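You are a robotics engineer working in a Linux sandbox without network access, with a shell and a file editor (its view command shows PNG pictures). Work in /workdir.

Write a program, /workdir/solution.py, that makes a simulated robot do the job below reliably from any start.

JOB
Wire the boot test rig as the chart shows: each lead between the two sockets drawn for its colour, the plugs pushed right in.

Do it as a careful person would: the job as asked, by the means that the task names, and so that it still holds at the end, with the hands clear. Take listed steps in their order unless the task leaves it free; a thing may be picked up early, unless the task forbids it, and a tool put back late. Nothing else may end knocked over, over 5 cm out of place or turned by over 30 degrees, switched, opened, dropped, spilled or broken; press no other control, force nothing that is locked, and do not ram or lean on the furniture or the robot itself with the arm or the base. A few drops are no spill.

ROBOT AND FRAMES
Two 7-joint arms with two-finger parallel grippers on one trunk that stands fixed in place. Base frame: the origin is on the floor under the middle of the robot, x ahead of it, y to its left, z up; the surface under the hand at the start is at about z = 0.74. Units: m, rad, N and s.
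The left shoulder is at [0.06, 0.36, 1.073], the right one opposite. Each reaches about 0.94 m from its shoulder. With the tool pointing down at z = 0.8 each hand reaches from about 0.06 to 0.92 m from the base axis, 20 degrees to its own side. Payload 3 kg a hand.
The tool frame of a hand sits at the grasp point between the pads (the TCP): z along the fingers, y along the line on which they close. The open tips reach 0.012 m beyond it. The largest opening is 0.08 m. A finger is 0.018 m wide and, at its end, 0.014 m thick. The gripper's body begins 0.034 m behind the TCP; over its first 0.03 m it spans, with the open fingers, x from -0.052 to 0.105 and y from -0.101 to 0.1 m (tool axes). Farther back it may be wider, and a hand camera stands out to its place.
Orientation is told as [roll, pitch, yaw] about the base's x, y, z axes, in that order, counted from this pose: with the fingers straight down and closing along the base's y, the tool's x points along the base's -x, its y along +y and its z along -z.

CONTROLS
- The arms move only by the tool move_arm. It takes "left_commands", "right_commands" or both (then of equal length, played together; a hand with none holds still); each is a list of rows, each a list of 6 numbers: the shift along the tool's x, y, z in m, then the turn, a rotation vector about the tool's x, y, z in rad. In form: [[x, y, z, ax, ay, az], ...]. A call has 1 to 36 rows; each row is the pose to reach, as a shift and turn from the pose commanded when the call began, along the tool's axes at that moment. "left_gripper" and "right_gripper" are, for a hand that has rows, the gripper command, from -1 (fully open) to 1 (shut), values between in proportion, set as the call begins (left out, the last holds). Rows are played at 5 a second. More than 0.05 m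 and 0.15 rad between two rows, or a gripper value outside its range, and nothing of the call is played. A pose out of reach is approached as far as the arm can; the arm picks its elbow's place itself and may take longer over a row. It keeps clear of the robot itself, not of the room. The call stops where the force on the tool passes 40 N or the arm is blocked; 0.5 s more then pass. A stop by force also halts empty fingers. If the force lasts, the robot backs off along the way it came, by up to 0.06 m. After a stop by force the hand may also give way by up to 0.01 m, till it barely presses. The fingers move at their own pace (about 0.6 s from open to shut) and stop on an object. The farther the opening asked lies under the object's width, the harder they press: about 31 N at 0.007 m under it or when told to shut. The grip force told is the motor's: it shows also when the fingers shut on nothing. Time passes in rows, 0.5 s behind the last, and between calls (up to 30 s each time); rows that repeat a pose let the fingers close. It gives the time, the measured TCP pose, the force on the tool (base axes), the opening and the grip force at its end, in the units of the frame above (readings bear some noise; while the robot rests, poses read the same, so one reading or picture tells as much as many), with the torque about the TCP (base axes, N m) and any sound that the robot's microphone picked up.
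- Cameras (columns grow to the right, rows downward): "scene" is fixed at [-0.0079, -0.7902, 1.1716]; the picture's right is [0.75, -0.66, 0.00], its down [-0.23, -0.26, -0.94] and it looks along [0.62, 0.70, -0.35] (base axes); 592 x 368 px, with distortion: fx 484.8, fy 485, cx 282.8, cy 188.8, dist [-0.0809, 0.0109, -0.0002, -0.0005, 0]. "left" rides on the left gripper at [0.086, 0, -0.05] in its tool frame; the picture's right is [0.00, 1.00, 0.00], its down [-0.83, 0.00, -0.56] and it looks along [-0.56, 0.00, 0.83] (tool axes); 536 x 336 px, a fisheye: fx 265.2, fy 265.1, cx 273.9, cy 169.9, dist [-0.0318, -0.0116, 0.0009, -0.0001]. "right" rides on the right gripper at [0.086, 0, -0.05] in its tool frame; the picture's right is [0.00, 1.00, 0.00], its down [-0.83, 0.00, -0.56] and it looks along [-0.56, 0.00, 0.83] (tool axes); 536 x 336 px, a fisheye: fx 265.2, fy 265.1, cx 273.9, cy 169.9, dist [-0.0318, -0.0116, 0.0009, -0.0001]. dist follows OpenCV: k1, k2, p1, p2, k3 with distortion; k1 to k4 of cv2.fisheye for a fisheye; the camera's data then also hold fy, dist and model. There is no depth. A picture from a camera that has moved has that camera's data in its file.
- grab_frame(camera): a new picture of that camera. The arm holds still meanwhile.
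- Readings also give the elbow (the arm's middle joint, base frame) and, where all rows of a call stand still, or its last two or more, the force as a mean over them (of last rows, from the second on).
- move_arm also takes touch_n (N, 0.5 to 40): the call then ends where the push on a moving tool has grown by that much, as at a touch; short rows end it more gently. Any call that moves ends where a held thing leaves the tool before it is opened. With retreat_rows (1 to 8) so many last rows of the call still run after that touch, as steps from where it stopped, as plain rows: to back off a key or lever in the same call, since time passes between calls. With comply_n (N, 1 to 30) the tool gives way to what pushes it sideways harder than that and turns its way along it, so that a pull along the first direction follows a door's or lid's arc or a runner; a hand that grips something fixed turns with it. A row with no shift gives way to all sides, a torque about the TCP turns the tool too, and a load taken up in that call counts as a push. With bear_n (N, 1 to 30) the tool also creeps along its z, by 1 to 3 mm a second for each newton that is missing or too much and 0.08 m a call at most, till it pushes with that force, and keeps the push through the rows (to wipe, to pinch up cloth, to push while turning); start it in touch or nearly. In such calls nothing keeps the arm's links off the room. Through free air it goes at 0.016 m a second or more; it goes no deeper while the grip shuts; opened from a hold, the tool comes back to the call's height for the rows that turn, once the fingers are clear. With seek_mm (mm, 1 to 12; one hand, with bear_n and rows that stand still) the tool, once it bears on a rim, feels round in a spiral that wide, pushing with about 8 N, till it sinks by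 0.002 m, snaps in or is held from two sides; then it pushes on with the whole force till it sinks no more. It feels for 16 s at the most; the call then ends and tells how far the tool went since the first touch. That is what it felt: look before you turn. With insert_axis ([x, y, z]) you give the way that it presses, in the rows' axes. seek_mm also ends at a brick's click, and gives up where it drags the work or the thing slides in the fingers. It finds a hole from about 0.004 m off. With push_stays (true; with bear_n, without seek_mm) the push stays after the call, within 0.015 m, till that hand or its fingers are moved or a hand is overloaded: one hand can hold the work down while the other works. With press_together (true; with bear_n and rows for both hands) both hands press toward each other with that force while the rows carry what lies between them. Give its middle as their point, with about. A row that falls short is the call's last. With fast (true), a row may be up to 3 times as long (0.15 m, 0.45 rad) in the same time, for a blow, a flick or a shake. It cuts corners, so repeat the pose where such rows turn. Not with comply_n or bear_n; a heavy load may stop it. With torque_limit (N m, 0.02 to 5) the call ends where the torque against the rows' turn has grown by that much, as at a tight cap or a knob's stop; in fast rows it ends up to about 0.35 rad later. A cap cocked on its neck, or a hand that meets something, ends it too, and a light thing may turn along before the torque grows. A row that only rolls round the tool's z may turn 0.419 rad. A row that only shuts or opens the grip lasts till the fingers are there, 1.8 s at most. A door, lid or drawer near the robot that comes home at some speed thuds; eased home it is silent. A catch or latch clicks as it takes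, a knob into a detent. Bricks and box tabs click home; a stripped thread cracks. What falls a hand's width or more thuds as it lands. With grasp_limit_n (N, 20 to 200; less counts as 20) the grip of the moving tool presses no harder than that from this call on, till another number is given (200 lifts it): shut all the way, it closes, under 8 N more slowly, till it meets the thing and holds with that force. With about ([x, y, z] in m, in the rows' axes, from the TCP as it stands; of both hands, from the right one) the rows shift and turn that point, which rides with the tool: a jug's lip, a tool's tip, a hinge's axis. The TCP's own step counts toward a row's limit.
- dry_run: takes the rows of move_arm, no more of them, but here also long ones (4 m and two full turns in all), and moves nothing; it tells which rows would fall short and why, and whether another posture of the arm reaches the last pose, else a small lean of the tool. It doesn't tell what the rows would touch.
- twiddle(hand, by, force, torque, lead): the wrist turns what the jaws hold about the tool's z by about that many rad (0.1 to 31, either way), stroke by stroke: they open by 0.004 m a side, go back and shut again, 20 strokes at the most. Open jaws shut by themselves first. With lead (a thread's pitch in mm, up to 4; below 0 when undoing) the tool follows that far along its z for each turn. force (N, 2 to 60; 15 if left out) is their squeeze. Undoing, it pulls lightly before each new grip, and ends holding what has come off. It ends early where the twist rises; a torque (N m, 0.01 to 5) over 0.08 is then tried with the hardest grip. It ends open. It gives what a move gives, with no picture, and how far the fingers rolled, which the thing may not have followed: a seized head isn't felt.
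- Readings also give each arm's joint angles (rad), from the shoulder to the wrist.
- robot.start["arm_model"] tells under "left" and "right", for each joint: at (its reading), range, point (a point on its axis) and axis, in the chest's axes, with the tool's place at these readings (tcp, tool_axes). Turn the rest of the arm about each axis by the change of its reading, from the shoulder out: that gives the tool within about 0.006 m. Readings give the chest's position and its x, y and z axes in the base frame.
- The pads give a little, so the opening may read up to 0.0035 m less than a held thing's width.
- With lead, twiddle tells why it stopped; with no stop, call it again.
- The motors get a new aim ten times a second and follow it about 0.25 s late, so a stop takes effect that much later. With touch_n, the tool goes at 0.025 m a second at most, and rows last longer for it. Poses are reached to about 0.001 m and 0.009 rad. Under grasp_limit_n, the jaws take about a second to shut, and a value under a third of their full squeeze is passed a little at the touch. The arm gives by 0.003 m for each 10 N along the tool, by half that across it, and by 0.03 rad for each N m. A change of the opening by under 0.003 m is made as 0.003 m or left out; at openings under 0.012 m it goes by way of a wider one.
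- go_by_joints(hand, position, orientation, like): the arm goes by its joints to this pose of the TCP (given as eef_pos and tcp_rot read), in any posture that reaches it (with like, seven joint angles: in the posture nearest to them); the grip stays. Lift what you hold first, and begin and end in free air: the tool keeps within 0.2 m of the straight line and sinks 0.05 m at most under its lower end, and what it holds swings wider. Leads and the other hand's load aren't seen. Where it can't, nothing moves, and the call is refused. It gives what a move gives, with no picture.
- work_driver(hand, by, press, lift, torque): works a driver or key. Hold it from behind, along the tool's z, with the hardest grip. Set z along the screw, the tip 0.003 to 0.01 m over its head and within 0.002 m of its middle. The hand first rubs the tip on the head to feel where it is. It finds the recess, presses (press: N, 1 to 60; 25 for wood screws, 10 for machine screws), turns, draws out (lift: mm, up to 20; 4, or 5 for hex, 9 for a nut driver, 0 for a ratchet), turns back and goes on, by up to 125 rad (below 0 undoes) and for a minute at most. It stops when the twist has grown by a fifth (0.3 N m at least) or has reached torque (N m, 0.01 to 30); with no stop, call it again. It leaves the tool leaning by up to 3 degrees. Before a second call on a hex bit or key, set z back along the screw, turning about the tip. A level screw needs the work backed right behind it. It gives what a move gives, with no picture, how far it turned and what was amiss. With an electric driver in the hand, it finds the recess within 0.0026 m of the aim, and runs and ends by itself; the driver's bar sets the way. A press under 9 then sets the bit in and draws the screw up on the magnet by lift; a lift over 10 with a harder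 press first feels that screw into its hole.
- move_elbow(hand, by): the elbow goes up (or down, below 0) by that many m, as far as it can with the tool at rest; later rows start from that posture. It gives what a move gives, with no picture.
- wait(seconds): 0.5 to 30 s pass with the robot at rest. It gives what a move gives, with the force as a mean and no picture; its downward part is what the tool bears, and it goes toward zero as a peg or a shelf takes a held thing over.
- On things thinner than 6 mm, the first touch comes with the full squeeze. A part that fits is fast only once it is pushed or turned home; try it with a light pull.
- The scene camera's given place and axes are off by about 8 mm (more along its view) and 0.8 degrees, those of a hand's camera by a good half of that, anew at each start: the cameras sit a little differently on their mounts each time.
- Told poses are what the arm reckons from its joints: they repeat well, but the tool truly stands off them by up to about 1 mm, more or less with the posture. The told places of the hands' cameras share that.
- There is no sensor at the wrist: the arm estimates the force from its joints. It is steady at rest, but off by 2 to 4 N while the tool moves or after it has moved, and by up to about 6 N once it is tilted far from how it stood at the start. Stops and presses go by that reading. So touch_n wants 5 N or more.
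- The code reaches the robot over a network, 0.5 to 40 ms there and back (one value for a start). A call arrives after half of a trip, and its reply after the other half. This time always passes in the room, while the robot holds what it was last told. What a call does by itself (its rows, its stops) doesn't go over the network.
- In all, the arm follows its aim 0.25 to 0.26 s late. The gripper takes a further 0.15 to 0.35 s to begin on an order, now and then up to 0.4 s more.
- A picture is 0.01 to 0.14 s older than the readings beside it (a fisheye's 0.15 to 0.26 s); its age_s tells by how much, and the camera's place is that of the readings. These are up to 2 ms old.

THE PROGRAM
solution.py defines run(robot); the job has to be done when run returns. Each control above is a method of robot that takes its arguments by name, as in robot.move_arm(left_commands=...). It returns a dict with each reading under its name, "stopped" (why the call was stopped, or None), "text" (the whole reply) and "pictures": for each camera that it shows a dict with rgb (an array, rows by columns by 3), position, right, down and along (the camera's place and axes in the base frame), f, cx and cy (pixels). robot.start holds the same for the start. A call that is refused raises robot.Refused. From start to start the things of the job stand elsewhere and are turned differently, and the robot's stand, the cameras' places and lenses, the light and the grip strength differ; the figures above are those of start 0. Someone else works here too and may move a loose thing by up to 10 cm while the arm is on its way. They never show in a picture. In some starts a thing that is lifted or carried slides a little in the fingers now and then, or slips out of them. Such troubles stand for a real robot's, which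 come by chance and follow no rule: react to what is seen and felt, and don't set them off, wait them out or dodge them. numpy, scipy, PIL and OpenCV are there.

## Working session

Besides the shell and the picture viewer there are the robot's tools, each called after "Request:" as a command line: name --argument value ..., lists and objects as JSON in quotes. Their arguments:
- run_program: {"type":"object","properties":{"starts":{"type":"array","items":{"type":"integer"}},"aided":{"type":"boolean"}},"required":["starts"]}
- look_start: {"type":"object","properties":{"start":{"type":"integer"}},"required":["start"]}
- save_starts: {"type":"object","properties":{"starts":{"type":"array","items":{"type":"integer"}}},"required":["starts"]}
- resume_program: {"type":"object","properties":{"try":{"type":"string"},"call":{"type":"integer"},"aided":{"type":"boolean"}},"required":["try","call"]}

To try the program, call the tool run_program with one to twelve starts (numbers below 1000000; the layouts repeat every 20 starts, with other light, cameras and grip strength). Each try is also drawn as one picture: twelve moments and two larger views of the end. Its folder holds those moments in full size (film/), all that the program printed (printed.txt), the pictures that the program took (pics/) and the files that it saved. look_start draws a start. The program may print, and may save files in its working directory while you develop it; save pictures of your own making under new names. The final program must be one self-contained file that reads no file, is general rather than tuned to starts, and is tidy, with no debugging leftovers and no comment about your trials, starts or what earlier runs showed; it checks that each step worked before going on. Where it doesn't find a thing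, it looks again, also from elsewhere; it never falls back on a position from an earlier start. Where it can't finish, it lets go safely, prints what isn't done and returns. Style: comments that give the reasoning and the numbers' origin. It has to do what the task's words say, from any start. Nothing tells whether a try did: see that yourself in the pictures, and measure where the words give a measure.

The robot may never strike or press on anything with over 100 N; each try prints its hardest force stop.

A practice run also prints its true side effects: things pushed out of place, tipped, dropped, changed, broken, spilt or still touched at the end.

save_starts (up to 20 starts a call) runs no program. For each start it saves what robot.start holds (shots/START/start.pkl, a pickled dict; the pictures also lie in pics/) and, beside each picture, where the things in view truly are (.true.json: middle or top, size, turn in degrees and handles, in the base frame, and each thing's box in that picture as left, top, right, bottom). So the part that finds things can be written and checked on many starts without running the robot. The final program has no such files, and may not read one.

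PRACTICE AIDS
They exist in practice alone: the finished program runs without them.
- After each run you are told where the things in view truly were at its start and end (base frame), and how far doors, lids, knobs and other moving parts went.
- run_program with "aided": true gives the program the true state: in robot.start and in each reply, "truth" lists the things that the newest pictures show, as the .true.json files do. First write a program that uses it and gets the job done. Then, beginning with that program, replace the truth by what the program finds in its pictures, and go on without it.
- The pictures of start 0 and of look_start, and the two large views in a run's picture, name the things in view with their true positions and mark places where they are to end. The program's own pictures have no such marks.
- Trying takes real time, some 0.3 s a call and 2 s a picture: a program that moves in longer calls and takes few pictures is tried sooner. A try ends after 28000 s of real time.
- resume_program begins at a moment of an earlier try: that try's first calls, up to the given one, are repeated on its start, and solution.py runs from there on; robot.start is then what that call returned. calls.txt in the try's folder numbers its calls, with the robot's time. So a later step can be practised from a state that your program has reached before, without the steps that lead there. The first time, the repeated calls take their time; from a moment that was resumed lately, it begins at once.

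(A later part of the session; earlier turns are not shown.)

```bash
cd /workdir && cat dev/mk.sh && wc -l src/*.py && cat src/f_job.py
```

```text
#!/bin/bash
# mk.sh [final]
cd /workdir; python - "$@" <<'P'
import glob,sys
s='\n'.join(open(f).read().rstrip('\n')+'\n' for f in sorted(glob.glob('src/*.py')))
if 'final' not in sys.argv: s+=open('dev/hook.py').read()
open('solution.py','w').write(s); compile(s,'s','exec')
P
wc -l solution.py
  150 src/a_facts.py
  307 src/b_rig.py
  318 src/c_map.py
  178 src/d_hand.py
  172 src/e_plan.py
  540 src/f_job.py
 1665 total

# ----------------------------------------------------------------------------
# The job.
# ----------------------------------------------------------------------------

FLUSH = 0.002  # a plug that stands out less is home: twice the error of the measurement
DETENT = 0.0055  # a plug resists over its last 3.5 mm; the grip may be 2 mm off
PUSH_LIMIT = 35.0  # N: plugs take up to 25, friction adds to that, and the arm stops at 40
GLIDE_LIMIT = 12.0  # N before the detent, where only a wedged pin resists
GRIP_HOLDS = 18.0  # N; the pads slide along a plug from about 22
SIDE_GIVE = 0.00015  # m by which the arm gives to 1 N across the tool
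RUBBING = 8.0  # N: a pin that runs free takes less
STALLS = 6  # so many steps without headway end a push
SLIDE = 0.04  # an instrument may slide back so far toward the rail: 1 cm under what the job allows
LOOP_HEIGHT = 0.25  # the middle of the longest wired lead reaches 0.2 m from the sockets
SURE = 0.8  # plugs in plain view score 0.9 to 1.2, doubled cables up to 0.75
NEARER_HAND = {"black": "left", "red": "right", "yellow": "left", "white": "right"}
SUNK = 0.0018  # a light tap takes a pin 2.5 mm or more into its socket; on the rim, taps agree to 0.5 mm
# Taps, in mm to the left and up. A socket takes a pin that is 1.2 mm off, and the height is the less sure.
TAPS = ((4.5, 0), (0, 0), (0, 2), (0, -2), (-1.8, 1), (1.8, 1), (-1.8, -1), (1.8, -1), (0, 4), (0, -4),
        (-1.8, 3), (1.8, 3), (-1.8, -3), (1.8, -3), (-3.6, 0), (3.6, -2), (-3.6, -2), (0, -6), (0, 6))
DROOP = 0.0007  # by so much the arm sinks when it begins to push

# A loose plug with the two maps that show it, and the sockets that it may go to.
Sighting = namedtuple("Sighting", "overview bench plug sockets")


class Job:
    def __init__(self, robot):
        self.rig = Rig()
        self.hands = {side: Hand(robot, side, self.rig) for side in ("left", "right")}
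        self.hand = self.hands["right"]
        self.pushed = set()  # the sockets whose plug has snapped in or stood a full push
        self.home = set()  # the sockets whose plug was seen to sit flush
        self.slid = dict.fromkeys(CASES, 0.0)  # how far back the pushes have moved each instrument
        self.tried = []  # (means, place) of each try at the present plug

    def use(self, hand):
        """One hand works at a time; the other waits aside."""
        if hand is not self.hand:
            self.hand.park()
            self.hand = hand

    # --- Looking -------------------------------------------------------------

    def find_instruments(self, names):
        """Searches from over the bench's middle, then from other sides; returns the pictures."""
        views, missing = [], list(names)
        for x, y in ((0.38, -0.03), (0.45, 0.10), (0.30, -0.18), (0.50, -0.10), (0.30, 0.15)):
            views.append(self.hand.look_from(np.array([x, y, 1.05]), 0.0, np.radians(12)))
            missing = [name for name in missing if not self.rig.search(views[-1], name)]
            if not missing:
                return views
        raise Setback(f"not found: {', '.join(missing)}")

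    def calibrate(self, hand):
        """Pictures from above and from three sides tell the camera's turn from its shift."""
        self.use(hand)
        for _ in range(3):
            views = self.find_instruments(CASES)
            middle, yaw = self.rig.point("ammeter", -0.08 * hand.sign, SOCKET_HEIGHT), self.rig.front()[1]
            views.append(hand.look_from(middle - 0.15 * heading(yaw) + 0.26 * UP, yaw, np.radians(-20)))
            for turn in (0.8, 0.0, -0.8):
                way = yaw + turn * hand.sign
                views.append(hand.look_from(middle - 0.15 * heading(way) + 0.16 * UP, way, np.radians(8)))
            if self.rig.calibrate(views, hand.mount) < 0.5:
                self.rig.learn_faces(views)
                return
            hand.mount[:] = 0
        raise Setback(f"the {hand.side} camera can't be calibrated")

    def overview(self):
        """Maps the bench from its front edge to the panels, and follows the instruments."""
        middle, yaw = self.rig.front()
        view = self.hand.look_from(middle + turned(yaw) @ [-0.23, 0.0, 0.35], yaw, np.radians(-10))
        for name in CASES:
            self.rig.follow(view, name)
        return BenchMap(view, self.rig, middle - 0.16 * heading(yaw), 0.24, 0.42)

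    def close_view(self, point):
        """Maps the bench from straight over a point, where a thing's height does not shift it."""
        yaw = self.rig.front()[1]
        view = self.hand.look_from(point + turned(yaw) @ [-0.02, 0.0, 0.23], yaw, np.radians(-22))
        return BenchMap(view, self.rig, point, 0.18, 0.22)

    def order(self):
        """The order of the leads, so that a wired one covers as little of the loose ones as may be.

        Yet a lead that lies on another goes before it, or it would be dragged off the bench.
        """
        overview = self.overview()

        def lies_on(light, dark):
            contacts = overview.contacts(light, dark)
            return len(contacts) and self.close_view(np.median(contacts, axis=0)).lies_on(light, dark)

        right = ["white", "red"] if lies_on("white", "red") else ["red", "white"]
        if lies_on("yellow", "black"):
            after_red = right.index("red") + 1
            return [*right[:after_red], "yellow", "black", *right[after_red:]]
        return ["black", *right, "yellow"]

    def sight_plugs(self, colour, count):
        """Looks closely at up to so many loose plugs in turn, first at the one farther from the panels."""
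        overview = self.overview()
        plugs = overview.plugs(colour)
        middle, yaw = self.rig.front()
        for out, left in ((0.07, 0.0), (0.07, 0.17), (0.07, -0.17), (0.22, 0.3), (0.22, -0.3), (0.25, 0.0)):
            if plugs and plugs[0].score > SURE:
                break
            plugs = distinct(plugs + self.close_view(middle + turned(yaw) @ [-out, left, 0.0]).plugs(colour))
        for rough in sorted(plugs[:count], key=lambda plug: (plug.score < SURE, plug.middle @ heading(yaw))):
            bench = self.close_view(rough.middle)
            near = [plug for plug in bench.plugs(colour) if np.linalg.norm(plug.middle - rough.middle) < 0.025]
            # A coil of cable may pass for a half hidden plug: after three vain tries, only a sure one counts.
            if near and (near[0].score > SURE or len(self.tried) < 3):
                yield Sighting(overview, bench, near[0], self.sockets_for(near[0], [p for p in plugs[:count] if p is not rough]))

    def sight_cable_ends(self, colour):
        """Looks closely at the places where a cable goes out of sight toward a loose plug."""
        overview = self.overview()
        for rough in overview.cable_ends(colour):
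            bench = self.close_view(rough.cable[10])
            near = [end for end in bench.cable_ends(colour) if np.linalg.norm(end.middle - rough.middle) < 0.05]
            yield Sighting(overview, *((bench, near[0]) if near else (overview, rough)), self.unwired(colour))

    def sockets_for(self, plug, others):
        """The lead's empty sockets, the better one for this plug first."""
        sockets = self.unwired(plug.colour)
        # The lead keeps its U: seen along the pins, the left plug goes to the left socket.
        if others and (others[0].middle - plug.middle) @ turned(plug.yaw)[:, 1] > 0:
            return sockets[::-1]
        return sockets

    def gap(self, socket, colour):
        """How far the plug stands out of this socket, or None. A cable may cross one line of sight, so there are three."""
        gaps = []
        for back, left in ((0.12, 0.05), (0.12, -0.05), (0.08, 0.03)):  # aside: a plug that lies under the socket doesn't count
            mouth, yaw = self.rig.mouth(socket)
            view = self.hand.look_from(mouth + turned(yaw) @ [-back, left * self.hand.sign, 0.17], yaw, np.radians(-5))
            self.follow(view, socket)
            gaps += {plug_gap(view, self.rig, socket, colour)} - {None}
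            if gaps and (min(gaps) < FLUSH or socket not in self.pushed):
                break
        return min(gaps, default=None)

    def follow(self, view, socket):
        if not self.rig.follow(view, socket[0]):
            raise Setback(f"the {socket[0]} is not in sight")

    # --- Taking a plug -------------------------------------------------------

    def reachable(self, plans):
        """The first plan whose first two poses a hand reaches, or None. That hand is then the one in use."""
        for hand in sorted(self.hands.values(), key=lambda hand: hand is not self.hand) if plans else ():
            self.use(hand)
            for plan in plans:
                if hand.reaches(*plan[:2]):
                    return plan
        return None

    def choose(self, means, plans, apart):
        """The same among the plans that begin so far from earlier tries, which would fail in the same way."""
        fresh = (plan for plan in plans
                 if all(means != tried or np.linalg.norm(plan[0][:2] - place) > apart for tried, place in self.tried))
        plan = self.reachable(list(islice(fresh, 6)))
        if plan:
            self.tried.append((means, plan[0][:2]))
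        return plan

    def lower(self, pose, opening):
        """Brings the fingers down to a pose; slowly from the height at which the hand could meet something."""
        hand = self.hand
        pose = hand.wound(pose)
        hand.go(*hand.way_over(pose), rest=1, **hand.fingers(opening))
        hand.go(pose, step=CREEP, touch_n=TOUCH)

    def touch_down(self, pose, opening, height=-0.006):
        """Sinks to this height, or till it feels the bench or a cable on it. Returns the height."""
        hand = self.hand
        self.lower(raised(pose, 0.014), opening)
        hand.move(hand.wound(raised(pose, height)), step=0.0012, touch_n=LIGHT_TOUCH)
        hand.ease(-UP)
        height = hand.pose()[2] - pose[2]
        if height > 0.0065:
            raise Setback("a finger came down on something thicker than a cable")
        return height

    def let_go(self, opening):
        """Opens the fingers and draws them up; wider if they are caught."""
        hand = self.hand
        for extra in (0.0, 0.015):
            hand.set_opening(min(opening + extra, FULL_OPENING))
            if not hand.move(hand.over(hand.pose()), step=CREEP, touch_n=SNAG):
                break
        self.withdraw()

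    def withdraw(self):
        """Rises slowly till no wired lead could follow: one that hangs on a finger would drag the instruments.

        If one holds the hand back, moves along the jaws' line, each way in turn, strip it off.
        """
        hand = self.hand
        low = hand.pose()
        for left in (0.0, 0.08, -0.08, 0.16, -0.16):
            if left:
                hand.move(low, low + np.r_[left * turned(low[3])[:, 1], 0, 0], step=CREEP, touch_n=SNAG)
            over = hand.over(hand.pose())
            high = np.r_[over[0] - 0.04, over[1], TABLE_Z + LOOP_HEIGHT, over[3:]]  # a stretched arm can't rise
            if hand.move(over, high, step=CREEP, touch_n=SNAG, **hand.fingers(FULL_OPENING)) in (None, OUT_OF_REACH):
                return
        hand.move(low, step=CREEP, touch_n=SNAG)
        raise Caught(f"a lead hangs on the {hand.side} hand")

    def lay_down(self, pose):
        """Lets go 4 mm over the bench, a cable's thickness. Slowly at the end: the plug may get under the fingers.

        The jaws open wide, since a cable that springs up between them would hang on the ledge over a pad.
        """
        hand = self.hand
        pose = hand.wound(pose)
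        if hand.move(*hand.way_over(pose), step=CREEP, touch_n=SNAG):
            pose = self.way_down(pose[2])
        if not hand.move(raised(pose, 0.018), step=CREEP, touch_n=SNAG):
            hand.move(raised(pose, 0.004), step=0.0015, touch_n=LIGHT_TOUCH)
        hand.ease(-UP)
        self.let_go(FULL_OPENING)

    def way_down(self, height):
        """Where a lead that holds the hand back can be laid: under it, or as far before that as the hand needs."""
        pose, away = self.hand.pose(), np.r_[-heading(self.rig.front()[1]), 0, 0]
        pose[2] = height
        while self.rig.hand_clearance(pose, FULL_OPENING) < HAND_GAP:
            pose += 0.005 * away
        self.hand.move(raised(pose, max(self.hand.pose()[2] - height, 0.018)), step=CREEP, touch_n=SNAG)
        return pose

    def rake(self, sighting):
        """Draws a plug away from the panels if the hand has no room over it; says whether it did."""
        _, bench, plug, _ = sighting
        plan = grip_clearance(self.rig, plug) < HAND_GAP and self.choose("rake", rakes(bench, plug), 0.012)
        if not plan:
            return False
        hand, (start, end) = self.hand, plan
        self.touch_down(start, 0.0)
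        stroke = raised(hand.pose(), 0.001)
        hand.move(stroke, stroke + end - start, step=CREEP, touch_n=TOUCH)
        # Away from the plug before rising, so as not to roll it.
        hand.move(advanced(raised(hand.pose(), 0.004), 0.004), step=0.01)
        self.let_go(0.0)
        return True

    def tow(self, sighting, pinches):
        """Pinches a plug or its cable and lays it down elsewhere; says whether it did."""
        overview, bench, plug, sockets = sighting
        plan = self.choose("tow", tows(overview, plug, sockets[0], pinches(bench, plug)), 0.03)
        if not plan:
            return False
        pinch, release, width = plan
        # A body is taken over the top of any cable beside it.
        self.touch_down(pinch, opening_for(width), CABLE_WIDTH + 0.0005 if width > CABLE_WIDTH else -0.006)
        if not 0.001 < self.hand.set_opening(0.0) < width + 0.0015:
            raise Setback("the fingers missed the lead, or caught another one too")
        self.lay_down(release)
        return True

    # --- Plugging in ---------------------------------------------------------

    def socket_pose(self, socket, colour, back=0.0):
        """The pose at which a gripped plug's body is so far before its socket."""
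        mouth, yaw = self.rig.mouth(socket)
        return advanced(on_bench(mouth - UP * SHAPES[colour].height / 2, yaw, LEAN), -GRIP_BACK - back)

    def check_hold(self, colour):
        """The pads give 1 to 3.5 mm; a cable caught beside the plug, or a flat plug's roll, adds more."""
        if not -0.0035 < self.hand.reading("gripper_width") - SHAPES[colour].width < 0.0:
            raise Setback(f"the {colour} plug is not held properly")

    def short_of(self, socket, reach):
        """How far the TCP, which is home at reach from the panel, still has to go."""
        mouth, yaw = self.rig.mouth(socket)
        return (mouth - self.hand.pose()[:3]) @ heading(yaw) - reach

    def follow_slide(self, socket):
        """Follows an instrument that the hand is moving, and adds up how far back it has gone."""
        name = socket[0]
        before = self.rig.poses[name]
        self.rig.follow(self.hand.view(), name, sliding=True)
        self.slid[name] += (self.rig.poses[name] - before)[:2] @ heading(before[2])[:2]

    def press(self, socket, colour, reach):
        """Pushes the plug on till it snaps in; says whether it got as far as the detent.

        The arm sags sideways under a push, and that wedges a pin: so each step gives
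        way to the side load, and a pin that rubs all the same is twisted to and fro.
        """
        hand, stalls, aimed = self.hand, 0, self.rig.mouth(socket)[1]
        for _ in range(60):
            if self.short_of(socket, reach) < -0.001 and not hand.snapped:
                self.follow_slide(socket)
            short, (mouth, yaw) = self.short_of(socket, reach), self.rig.mouth(socket)
            push, left, up = hand.push(turned(yaw))
            # Still beyond home under a hard push: the fingers are sliding along the plug, toward the panel.
            if hand.snapped or stalls == STALLS or short < (-0.001 if push > GRIP_HOLDS else -0.005):
                break
            ahead = min(0.003, ((PUSH_LIMIT if short < DETENT else GLIDE_LIMIT) - push) * GIVE)
            # An instrument turns as it slides; the hand turns with it, by what exceeds the error of a sighting.
            turn = np.clip(yaw - aimed, -0.04, 0.04) if abs(yaw - aimed) > 0.02 else 0.0
            aimed += turn
            twist = SHAPES[colour].twist if push > RUBBING else 0.0
            if hand.shove(turned(yaw) @ [ahead, -SIDE_GIVE * left, -SIDE_GIVE * up], turn, twist, mouth):
                break
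            stalls = stalls + 1 if (stalls or ahead < 0.001) and self.short_of(socket, reach) > short - 0.0005 else 0
        hand.ease(heading(hand.pose()[3]))
        if hand.snapped or stalls == STALLS and self.short_of(socket, reach) < FLUSH:
            self.pushed.add(socket)
        return hand.snapped or self.short_of(socket, reach) < DETENT

    def draw_back(self, socket, colour, reach):
        """Returns an instrument that has slid far. A plug that was stiff enough to push it also holds enough to draw it."""
        hand, name = self.hand, socket[0]
        if self.slid[name] < SLIDE or not hand.snapped:
            return
        self.follow_slide(socket)
        reach += self.short_of(socket, reach)
        for _ in range(20):
            yaw = self.rig.mouth(socket)[1]
            push, left, up = hand.push(turned(yaw))
            if self.slid[name] < SLIDE / 2 or -push > GRIP_HOLDS:
                break
            hand.shove(turned(yaw) @ [-0.003, -SIDE_GIVE * left, -SIDE_GIVE * up])
            self.follow_slide(socket)
            if self.short_of(socket, reach) > FLUSH:  # the plug gave way instead
                hand.snapped = False
                self.pushed.discard(socket)
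                self.press(socket, colour, reach)
                return
        hand.ease(-heading(hand.pose()[3]))

    def back_out(self, socket, colour):
        """Draws a pin that has not latched out of its socket, twisting it in case it is wedged."""
        hand, (mouth, yaw) = self.hand, self.rig.mouth(socket)
        hand.shove(-0.02 * heading(yaw), twist=SHAPES[colour].twist, pivot=mouth)
        hand.move(advanced(hand.pose(), -0.02), step=CREEP)

    def feel_in(self, home, shape):
        """Taps round the aim till the pin goes in deeper than on the rim, which the first tap finds.

        Returns how much sooner than expected the pin met the rim, or None if it found no way in.
        """
        hand = self.hand
        waiting, depths = list(TAPS), {}
        while waiting:
            tap = waiting.pop(0)
            aim = home + np.r_[turned(home[3]) @ [0.0, *tap] / 1000, 0, 0]
            clear = advanced(aim, min(depths.values()) - 0.003 if depths else -shape.pin - 0.007)
            if depths:
                hand.go(advanced(hand.pose(), (clear - hand.pose())[:3] @ heading(home[3])), clear, step=0.004, rest=1)
            else:
                hand.go(clear, step=CREEP, rest=1, touch_n=TOUCH)
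            hand.move(advanced(aim, 0.003), step=0.001, touch_n=LIGHT_TOUCH)
            depths[tap] = (hand.pose() - home)[:3] @ heading(home[3])
            deepest = max(depths, key=depths.get)
            if hand.snapped or depths[tap] > min(depths.values()) + SUNK:
                return -shape.pin - np.median([depth for depth in depths.values() if depth < depths[tap]] or [-shape.pin])
            if depths[deepest] > min(depths.values()) + SUNK:
                del depths[deepest]
                waiting.insert(0, deepest)
        return None

    def level_pin(self, socket, home):
        """A socket found well over the aim shows a plug that lay nose down, tipped over its body's front edge."""
        pose, mouth = self.hand.pose(), self.rig.mouth(socket)[0]
        tilt = min((pose[2] - home[2] - 0.0005) / BANANA.pin, 0.2)  # at 0.25 the pin would lie on the bench
        if tilt > 0.09:  # less may be the error of the socket's height
            swung = mouth + Rotation.from_rotvec(-tilt * turned(pose[3])[:, 1]).apply(pose[:3] - mouth)
            self.hand.move(np.r_[swung, pose[3], pose[4] + tilt], step=0.001, touch_n=TOUCH)

    def insert(self, socket, colour, low):
        """Carries a plug that sits so low in the fingers to its socket, and pushes it in."""
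        hand, shape = self.hand, SHAPES[colour]
        hand.go(*hand.way_over(self.socket_pose(socket, colour, 0.08)), step=CREEP, touch_n=SNAG, rest=2)
        self.check_hold(colour)
        self.follow(hand.view(), socket)
        # A second look from near by, where the arm's error is that of the push.
        hand.go(hand.wound(raised(self.socket_pose(socket, colour, 0.045), 0.03)), step=0.015, rest=2)
        self.follow(hand.view(), socket)
        home = hand.wound(raised(self.socket_pose(socket, colour), low + DROOP))
        hand.go(advanced(home, -shape.pin - 0.015), step=CREEP, touch_n=TOUCH)
        self.check_hold(colour)
        hand.snapped = False
        sooner = self.feel_in(home, shape)
        if sooner is not None:
            self.level_pin(socket, home)
        if sooner is None or not self.press(socket, colour, GRIP_BACK + sooner):
            self.back_out(socket, colour)
            raise Setback(f"the {colour} plug did not go into its socket")
        self.draw_back(socket, colour, GRIP_BACK + sooner)
        self.rig.filled.add(socket)
        self.let_go(opening_for(shape.width) + 0.003)

    def push_home(self, socket, colour, gap):
        """Shuts the fingers round the sleeve, where they bear on the body's shoulder and can't slide."""
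        mouth, yaw = self.rig.mouth(socket)
        shape = SHAPES[colour]
        edge = tool_axes(yaw, LEAN) @ [-FINGER_WIDTH / 2, 0.0, FINGER_TIP]  # the tips' front edge
        sag = 0.4 * min(gap, 0.008)  # the tail of a plug that is part way in hangs down
        pose = np.r_[mouth - edge - heading(yaw) * (gap + shape.length + 0.002) - sag * UP, yaw, LEAN]
        if not self.reachable([(pose, advanced(pose, gap + 0.01))]):
            raise Setback(f"no hand reaches the {colour} plug")
        self.lower(pose, 0.024)
        self.hand.set_opening(0.0)
        self.hand.snapped = False
        self.press(socket, colour, edge @ heading(yaw) + shape.length)
        self.let_go(0.024)

    def check_socket(self, socket, colour):
        """A plug is home if it looks flush, and has snapped in or stood a full push on its shoulder."""
        self.home.discard(socket)
        for pushes_left in (2, 1, 0):
            gap = self.gap(socket, colour)
            if gap is None:
                self.rig.filled.discard(socket)
                self.pushed.discard(socket)
                raise Setback(f"the {colour} plug is not in its socket")
            self.rig.filled.add(socket)
            if gap < FLUSH and socket in self.pushed:
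                self.home.add(socket)
                return
            if pushes_left:
                self.push_home(socket, colour, max(gap, 0.0035))
        raise Setback(f"the {colour} plug stands out by {1000 * gap:.0f} mm")

    def plug_in(self, sighting, room=ROOM):
        """Takes a plug from where it lies to a socket; says whether it could be gripped there."""
        overview, bench, plug, sockets = sighting
        colour = plug.colour
        plan = self.choose("grip", ((grip, self.socket_pose(socket, colour, -SLIDE), free, socket)
                                    for grip, free in grips(bench, plug, room) for socket in sockets), 0.012)
        if not plan:
            return False
        hand, (grip, _, free, socket) = self.hand, plan
        height = self.touch_down(grip, opening_for(SHAPES[colour].width))
        hand.set_opening(0.0)
        self.check_hold(colour)
        try:
            if free is not grip:
                hand.go(hand.pose() + free - grip, step=CREEP, touch_n=TOUCH)
            # Up to 2 mm, the height is the arm's error; beyond that, a finger stood on a cable.
            self.insert(socket, colour, height if height > 0.002 else 0.0)
        except Setback:
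            self.lay_down(grip_pose(resting_place(overview, colour, socket)))
            raise
        self.tried.clear()
        self.check_socket(socket, colour)
        return True

    def advance(self, colour):
        """One step toward wiring this lead; says whether there was any to take."""
        sockets = self.unwired(colour)
        for socket in self.rig.filled.intersection(sockets):
            self.check_socket(socket, colour)
            return True
        sightings = []
        for sighting in self.sight_plugs(colour, len(sockets)):
            if self.plug_in(sighting):
                return True
            sightings.append(sighting)
        from_under, by_body, by_neck, by_cable, by_any = (partial(self.tow, pinches=pinches) for pinches in (
            underpass_pinches, body_pinches, partial(cable_pinches, farthest=NECK), cable_pinches,
            partial(cable_pinches, room=0.0)))
        # A pinched cable may keep a kink, and any tow swings the lead's other plug about if that is loose.
        gentle = (from_under, by_body, by_neck)
        gentle = (self.rake, *gentle) if len(sockets) == 2 else (*gentle, self.rake)
        # The last two put up with a finger that comes down on another cable.
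        rough = (by_cable, partial(self.plug_in, room=0.0), by_any)
        return (any(step(sighting) for means in (gentle, rough) for sighting in sightings for step in means)
                or any(self.tow(sighting, pinches=blind_pinches) for sighting in self.sight_cable_ends(colour)))

    def recover(self):
        """Lets go of anything and rises, so that the next step starts afresh."""
        if self.hand.pose()[2] < TABLE_Z + TRAVEL_HEIGHT - 0.005:
            self.let_go(0.025)

    def attempt(self, step, *arguments):
        """What the step returns; True after a setback, since another try may help."""
        try:
            return step(*arguments)
        except (Setback, self.hand.robot.Refused) as setback:
            print(f"Trying again: {setback}")
            self.recover()
            return True

    def unwired(self, colour):
        return [socket for socket in CHART[colour] if socket not in self.home]

    def wire_lead(self, colour):
        """Up to ten steps. If there seems to be none to take, it looks once more."""
        self.tried.clear()
        for step in range(10):
            if not self.unwired(colour):
                return
            if step == 0:
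                self.use(self.hands[NEARER_HAND[colour]])
            if not any(self.attempt(self.advance, colour) for _ in range(2)):
                return

    def wire(self):
        for hand in self.hands.values():
            self.calibrate(hand)
        order = self.order()
        # A lead that resists is left for the next round: by then the others lie differently.
        for _ in range(3):
            for colour in order:
                self.wire_lead(colour)
            # Work on one lead may have loosened another.
            for colour, sockets in CHART.items():
                for socket in self.rig.filled.intersection(sockets):
                    self.attempt(self.check_socket, socket, colour)
            if not any(map(self.unwired, CHART)):
                return

    def finish(self):
        """Does as much of the job as can be done, and takes the hand away."""
        try:
            self.wire()
        except (Setback, self.hand.robot.Refused) as setback:
            print(f"Giving up: {setback}")
            self.recover()
        self.hand.park()


def run(robot):
    job = Job(robot)
    try:
        job.finish()
    except Caught as caught:
        print(f"Stopping with the jaws open: {caught}")
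    missing = [f"{colour} into {name} {label}" for colour in CHART for name, label in job.unwired(colour)]
    print("Not done: " + ", ".join(missing) if missing else "All eight plugs are home.")
```

```bash
cd /workdir && cat src/a_facts.py src/d_hand.py
```

```text
"""Wires the boot test rig: four leads, eight plugs, three instruments.

The hand cameras are first calibrated on the instruments' front panels. Then,
plug by plug: find it from above, grip it with the fingers leaning toward its
tip, push it into its socket till it snaps, and look whether it sits flush.
A plug that can't be gripped where it lies is raked or towed to a free place.
"""
from collections import namedtuple
from functools import partial
from itertools import islice

import cv2
import numpy as np
from scipy.optimize import least_squares, minimize
from scipy.spatial.transform import Rotation

UP = np.array([0.0, 0.0, 1.0])
TABLE_Z = 0.74  # as told; the fingers feel the bench within 1 mm of it, better than pictures tell

# ----------------------------------------------------------------------------
# The rig. Lengths are in m, measured in rectified close-up pictures.
# ----------------------------------------------------------------------------

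# The chart, with each lead's left socket first.
CHART = {
    "black": (("supply", "-"), ("dock", "-")),
    "red": (("supply", "+"), ("ammeter", "A")),
    "yellow": (("ammeter", "COM"), ("dock", "+")),
    "white": (("supply", "USB"), ("dock", "USB")),
}

# Paint, as red, green and blue relative to the light grey of a panel.
LIGHT, DARK = (1.0, 1.0, 1.0), (0.15, 0.15, 0.15)
RED, GREEN, BLUE = (1.0, 0.2, 0.2), (0.2, 0.7, 0.3), (0.15, 0.35, 1.0)

SOCKET_HEIGHT = 0.034
CASE_DEPTH = 0.160
# A mark on a panel: its middle (right of the panel's middle, over the bench) and size.
Mark = namedtuple("Mark", "right up width height round paint")
Case = namedtuple("Case", "width height paint knob marks")


def ring(right, paint):
    return Mark(right, SOCKET_HEIGHT, 0.017, 0.017, True, paint)


def slot(right):
    return Mark(right, SOCKET_HEIGHT, 0.0135, 0.006, False, DARK)


def display(right, up):
    return Mark(right, up, 0.061, 0.022, False, DARK)


CASES = {
    "supply": Case(0.160, 0.095, (0.4, 0.6, 0.75), (0.046, 0.064), {
        "USB": slot(-0.057), "-": ring(-0.019, DARK), "GND": ring(0.019, GREEN),
        "+": ring(0.057, RED), "display": display(-0.040, 0.073)}),
    "ammeter": Case(0.135, 0.085, (1.5, 1.15, 0.2), (0.035, 0.055), {
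        "A": ring(-0.042, RED), "COM": ring(0.0, DARK), "V": ring(0.042, BLUE),
        "display": display(-0.0275, 0.063)}),
    "dock": Case(0.140, 0.068, (0.35, 0.35, 0.35), None, {
        "+": ring(-0.044, RED), "-": ring(-0.002, DARK), "USB": slot(0.043)}),
}

# A plug is a metal pin, a body, and a tapered sleeve from which the cable runs.
# twist (rad): a round pin turns freely in its socket, a flat one only by its play.
Shape = namedtuple("Shape", "pin length width height twist")
BANANA = Shape(0.016, 0.030, 0.012, 0.012, 0.12)
USB = Shape(0.009, 0.028, 0.016, 0.008, 0.03)
SLEEVE = 0.009
SHAPES = {"black": BANANA, "red": BANANA, "yellow": BANANA, "white": USB}
LEAD_LENGTHS = {"black": 0.62, "red": 0.45, "yellow": 0.44, "white": 0.60}  # between the plugs' middles

# ----------------------------------------------------------------------------
# The gripper, in tool axes.
# ----------------------------------------------------------------------------

CAMERA = np.array([0.086, 0.0, -0.05])
CAMERA_AXES = np.array([[0.0, 1.0, 0.0], [-0.83, 0.0, -0.56], [-0.56, 0.0, 0.83]])  # right, down, along
FINGER_TIP, FINGER_WIDTH, FINGER_THICKNESS = 0.012, 0.018, 0.014
FULL_OPENING = 0.08
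# Boxes (x from, x to, half of y, z from, z to) round the body, the block on its
# back, the camera and the wrist: the told spans, split up after a side view.
HAND_BOXES = ((-0.020, 0.020, 0.101, -0.065, -0.034), (-0.031, 0.031, 0.106, -0.135, -0.065),
              (-0.052, -0.028, 0.017, -0.082, -0.046), (0.070, 0.105, 0.014, -0.086, -0.051),
              (-0.050, 0.050, 0.050, -0.210, -0.100))

# Leaning the fingers 25 degrees toward the plug's tip lifts the block 9 mm over
# the supply at a socket, and keeps the camera 2 cm over the bench at the grip.
LEAN = np.radians(25)
# From the front of the plug's body back to the TCP: the pads lie wholly on the
# body, and the finger tips stay 8 mm off the panel when the plug is home.
GRIP_BACK = 0.021
SIDE_GAP = 0.0045  # pad to plug before closing: three times the error of a sighting


class Setback(Exception):
    """A step didn't work; the job looks again and retries."""


class Caught(Exception):
    """The hand can't move away without dragging something along."""


def heading(yaw):
    return np.array([np.cos(yaw), np.sin(yaw), 0.0])


def turned(yaw):
    """Axes ahead, left and up of something that heads this way."""
    c, s = np.cos(yaw), np.sin(yaw)
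    return np.array([[c, -s, 0.0], [s, c, 0.0], [0.0, 0.0, 1.0]])


def tool_axes(yaw, lean):
    """The fingers lean from straight down toward the heading; the camera is behind them."""
    c, s = np.cos(lean), np.sin(lean)
    return turned(yaw) @ np.array([[-c, 0.0, s], [0.0, 1.0, 0.0], [-s, 0.0, -c]])


def wrapped(angle):
    return (angle + np.pi) % (2 * np.pi) - np.pi


def tip_drop(lean):
    """How far the lowest edge of the leaning fingers is under the TCP."""
    return FINGER_TIP * np.cos(lean) + FINGER_WIDTH / 2 * abs(np.sin(lean))


def ramp(values, zero, one):
    return np.clip((values - zero) / (one - zero), 0.0, 1.0).astype(np.float32)


def lattice(*spans, step):
    """Points that fill a box, borders included, at most a step apart."""
    ticks = [np.linspace(a, b, int(np.ceil((b - a) / step - 1e-6)) + 1) for a, b in spans]
    return np.stack(np.meshgrid(*ticks, indexing="ij"), -1).reshape(-1, len(spans))


def finger_points(opening):
    """Points on each of the two fingers: its tip, and its thicker root."""
    inner = opening / 2
    finger = np.vstack([lattice((-0.01, 0.01), (inner, inner + FINGER_THICKNESS), (-0.007, FINGER_TIP), step=0.007),
                        lattice((-0.011, 0.011), (inner, inner + 0.027), (-0.034, -0.018), step=0.01)])
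    return finger, finger * [1, -1, 1]


def disc(radius):
    return cv2.getStructuringElement(cv2.MORPH_ELLIPSE, (2 * radius + 1, 2 * radius + 1))

# ----------------------------------------------------------------------------
# The arms. A pose is (x, y, z, yaw, lean) of the TCP.
# ----------------------------------------------------------------------------

TRAVEL_HEIGHT = 0.135  # of the TCP: all of the hand then passes 2 cm over the supply
TOUCH = 10.0  # N; the force reading is up to 6 N off in a moving, tilted hand
LIGHT_TOUCH = 6.0  # N; enough at 5 mm/s, and too little to slide an instrument
SNAG = 8.0  # N on a carried lead: more than the reading drifts, less than drags an instrument
CREEP = 0.005  # m a row: the 0.025 m/s that a call with touch_n goes at most
GIVE = 0.00035  # m by which the arm gives to 1 N along a plug or the fingers
OUT_OF_REACH = "out of reach"


def raised(pose, by):
    return pose + [0, 0, by, 0, 0]


def advanced(pose, by):
    return pose + np.r_[by * heading(pose[3]), 0, 0]


class Hand:
    """One arm, its gripper and its camera."""

    def __init__(self, robot, side, rig):
        self.robot, self.side, self.rig = robot, side, rig
        self.sign = 1 if side == "left" else -1
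        self.mount = np.zeros(6)
        self.reply = robot.start
        self.yaw = 0.0  # counted on through whole turns, as the wrist winds up
        self.snapped = False

    def reading(self, name):
        return np.array(self.reply[f"{self.side}_{name}"])

    def axes(self):
        return Rotation.from_euler("xyz", self.reading("tcp_rot")).as_matrix() @ tool_axes(0, 0)

    def pose(self):
        _, left, fingers = self.axes().T
        yaw = self.yaw + wrapped(np.arctan2(-left[0], left[1]) - self.yaw)
        return np.r_[self.reading("eef_pos"), yaw, np.arctan2(fingers @ heading(yaw), -fingers[2])]

    def wound(self, pose):
        """The same pose, its yaw nearest to the middle of the wrist's range."""
        middle = np.arctan2(pose[1] - 0.36 * self.sign, pose[0] - 0.06) - self.sign * np.pi / 4
        return np.r_[pose[:3], middle + wrapped(pose[3] - middle), pose[4]]

    def track(self, goals, step, turn):
        """(place, axes, yaw) for each row from the measured pose through the goals."""
        now = self.pose()
        roll = Rotation.from_matrix(tool_axes(*now[3:]).T @ self.axes()).as_rotvec()
        track = []
        for goal in goals:
            way = goal - now
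            count = 1 + int(max(np.linalg.norm(way[:3]) / step, (np.linalg.norm(way[3:]) + np.linalg.norm(roll)) / turn))
            for share in np.arange(1, count + 1) / count:
                pose = now + share * way
                track.append((pose[:3], tool_axes(*pose[3:]) @ Rotation.from_rotvec((1 - share) * roll).as_matrix(), pose[3]))
            now, roll = goal, np.zeros(3)
        return track

    def rows(self, track, place, axes):
        """The track as rows of move_arm; turns are counted on beyond half a turn."""
        rows, last = [], np.zeros(3)
        for to, turned_to, _ in track:
            turn = Rotation.from_matrix(axes.T @ turned_to).as_rotvec()
            long_way = turn * (1 - 2 * np.pi / max(np.linalg.norm(turn), 1e-6))
            last = min(turn, long_way, key=lambda turn: np.linalg.norm(turn - last))
            rows.append(np.r_[(to - place) @ axes, last].tolist())
        return {f"{self.side}_commands": rows}

    def play(self, **arguments):
        """One call of move_arm; returns why it stopped, or None."""
        self.reply = self.robot.move_arm(**arguments)
        self.snapped |= "snap" in str(self.reply.get("heard"))
        return self.reply["stopped"]

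    def move(self, *goals, step=0.04, rest=0, **options):
        """Goes through the goals and rests so many rows; returns why it stopped, or None."""
        track = self.track(goals, step, 3 * step if step > 0.03 else 0.1)
        track += track[-1:] * rest
        place, axes = self.reading("eef_pos"), self.axes()
        while track:
            size = 36 if abs(track[:36][-1][2] - self.yaw) < 2.5 else 20  # a call turns by less than half a turn
            part, track = track[:size], track[size:]
            stopped = self.play(**self.rows(part, place, axes), **options)
            place, axes, self.yaw = part[-1]
            if not stopped and np.linalg.norm(self.reading("eef_pos") - place) > 0.012:
                stopped = OUT_OF_REACH
            if stopped:
                return stopped
        return None

    def go(self, *goals, **options):
        stopped = self.move(*goals, **options)
        if stopped:
            raise Setback(f"the {self.side} hand stopped: {stopped}")

    def hold_still(self, rows, **options):
        return self.play(**{f"{self.side}_commands": [[0.0] * 6] * rows}, **options)

    def shove(self, shift, turn=0.0, twist=0.0, pivot=None):
        """Shifts the commanded pose, so that a push that is on stays on.

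        About the pivot, the hand meanwhile turns, and twists to and fro round its heading.
        """
        pose, axes = self.pose(), self.axes()
        shares = np.linspace(0.0, 1.0, 9 if twist else 3)[1:, None]
        turns = shares * turn * UP + twist * np.sin(2 * np.pi * shares) * heading(pose[3])
        shifts = shares * shift + (0.0 if pivot is None else np.cross(turns, pose[:3] - pivot))
        return self.play(**{f"{self.side}_commands": np.c_[shifts @ axes, turns @ axes].tolist()})

    def push(self, way):
        """The force with which the hand pushes that way."""
        return -self.reading("wrist_force") @ way

    def ease(self, way):
        """Takes back a push, all but the 3 N that the reading may be off, so that the hand won't spring."""
        if self.push(way) > 5.0:
            self.shove(-way * (self.push(way) - 3.0) * GIVE)

    def fingers(self, opening):
        """The argument of move_arm for this opening."""
        return {f"{self.side}_gripper": float(1 - 2 * opening / FULL_OPENING)}

    def set_opening(self, opening):
        """Moves the fingers, which take up to 1.3 s, and returns their opening."""
        self.hold_still(4, **self.fingers(opening))
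        return float(self.reading("gripper_width"))

    def over(self, pose):
        """The pose, raised to the travelling height if it is lower."""
        return raised(pose, max(0.0, TABLE_Z + TRAVEL_HEIGHT - pose[2]))

    def way_over(self, goal):
        """Straight up, which is always clear, and across to over the goal."""
        return [self.over(self.pose()), self.over(self.wound(goal))]

    def reaches(self, *goals):
        """Whether the arm gets to each of these poses in turn, by way of the travelling height."""
        way = [self.over(self.pose())]
        for goal in map(self.wound, goals):
            way += [self.over(goal), goal, self.over(goal)]
        rows = self.rows(self.track(way[:-1], 0.3, 0.9), self.reading("eef_pos"), self.axes())
        try:
            return "every row is in reach" in self.robot.dry_run(**rows)["text"]
        except self.robot.Refused:
            return False

    def view(self):
        reply = self.robot.grab_frame(camera=self.side)
        self.snapped |= "snap" in str(reply.get("heard"))
        return View(reply["pictures"][self.side], self.mount, float(self.reading("gripper_width")))

    def look_from(self, camera, yaw, lean):
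        """A picture from there, or from as near as the arm gets. Two rows of rest outlast its age."""
        goal = np.r_[camera - tool_axes(yaw, lean) @ CAMERA, yaw, lean]
        if self.move(*self.way_over(goal), rest=2, **self.fingers(FULL_OPENING)):
            self.hold_still(2)
        return self.view()

    def park(self):
        """Goes aside, and into a middling posture: the elbow wanders during long work."""
        aside = np.array([0.38, 0.6 * self.sign, 1.03, 0.0, 0.0])
        while np.linalg.norm(aside[:2] - self.robot.start["pictures"]["scene"]["position"][:2]) < 0.2:
            aside[1] -= 0.01 * self.sign  # twice the hand's half width from the scene camera
        self.move(self.over(self.pose()))
        # Toward the trunk first: a stretched arm can't rise.
        self.move(self.pose() + [min(0.0, 0.5 - self.pose()[0]), 0, 0, 0, 0], aside)
        if max(abs(self.reading("joint angles")[[2, 4]])) > 0.7:
            try:
                self.reply = self.robot.go_by_joints(hand=self.side, position=aside[:3].tolist(), orientation=[0.0] * 3,
                                                     like=[-0.6, -0.4, 0.0, 2.6, 0.0, 1.0, -0.6])
                self.yaw = 0.0
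            except self.robot.Refused:
                pass
```

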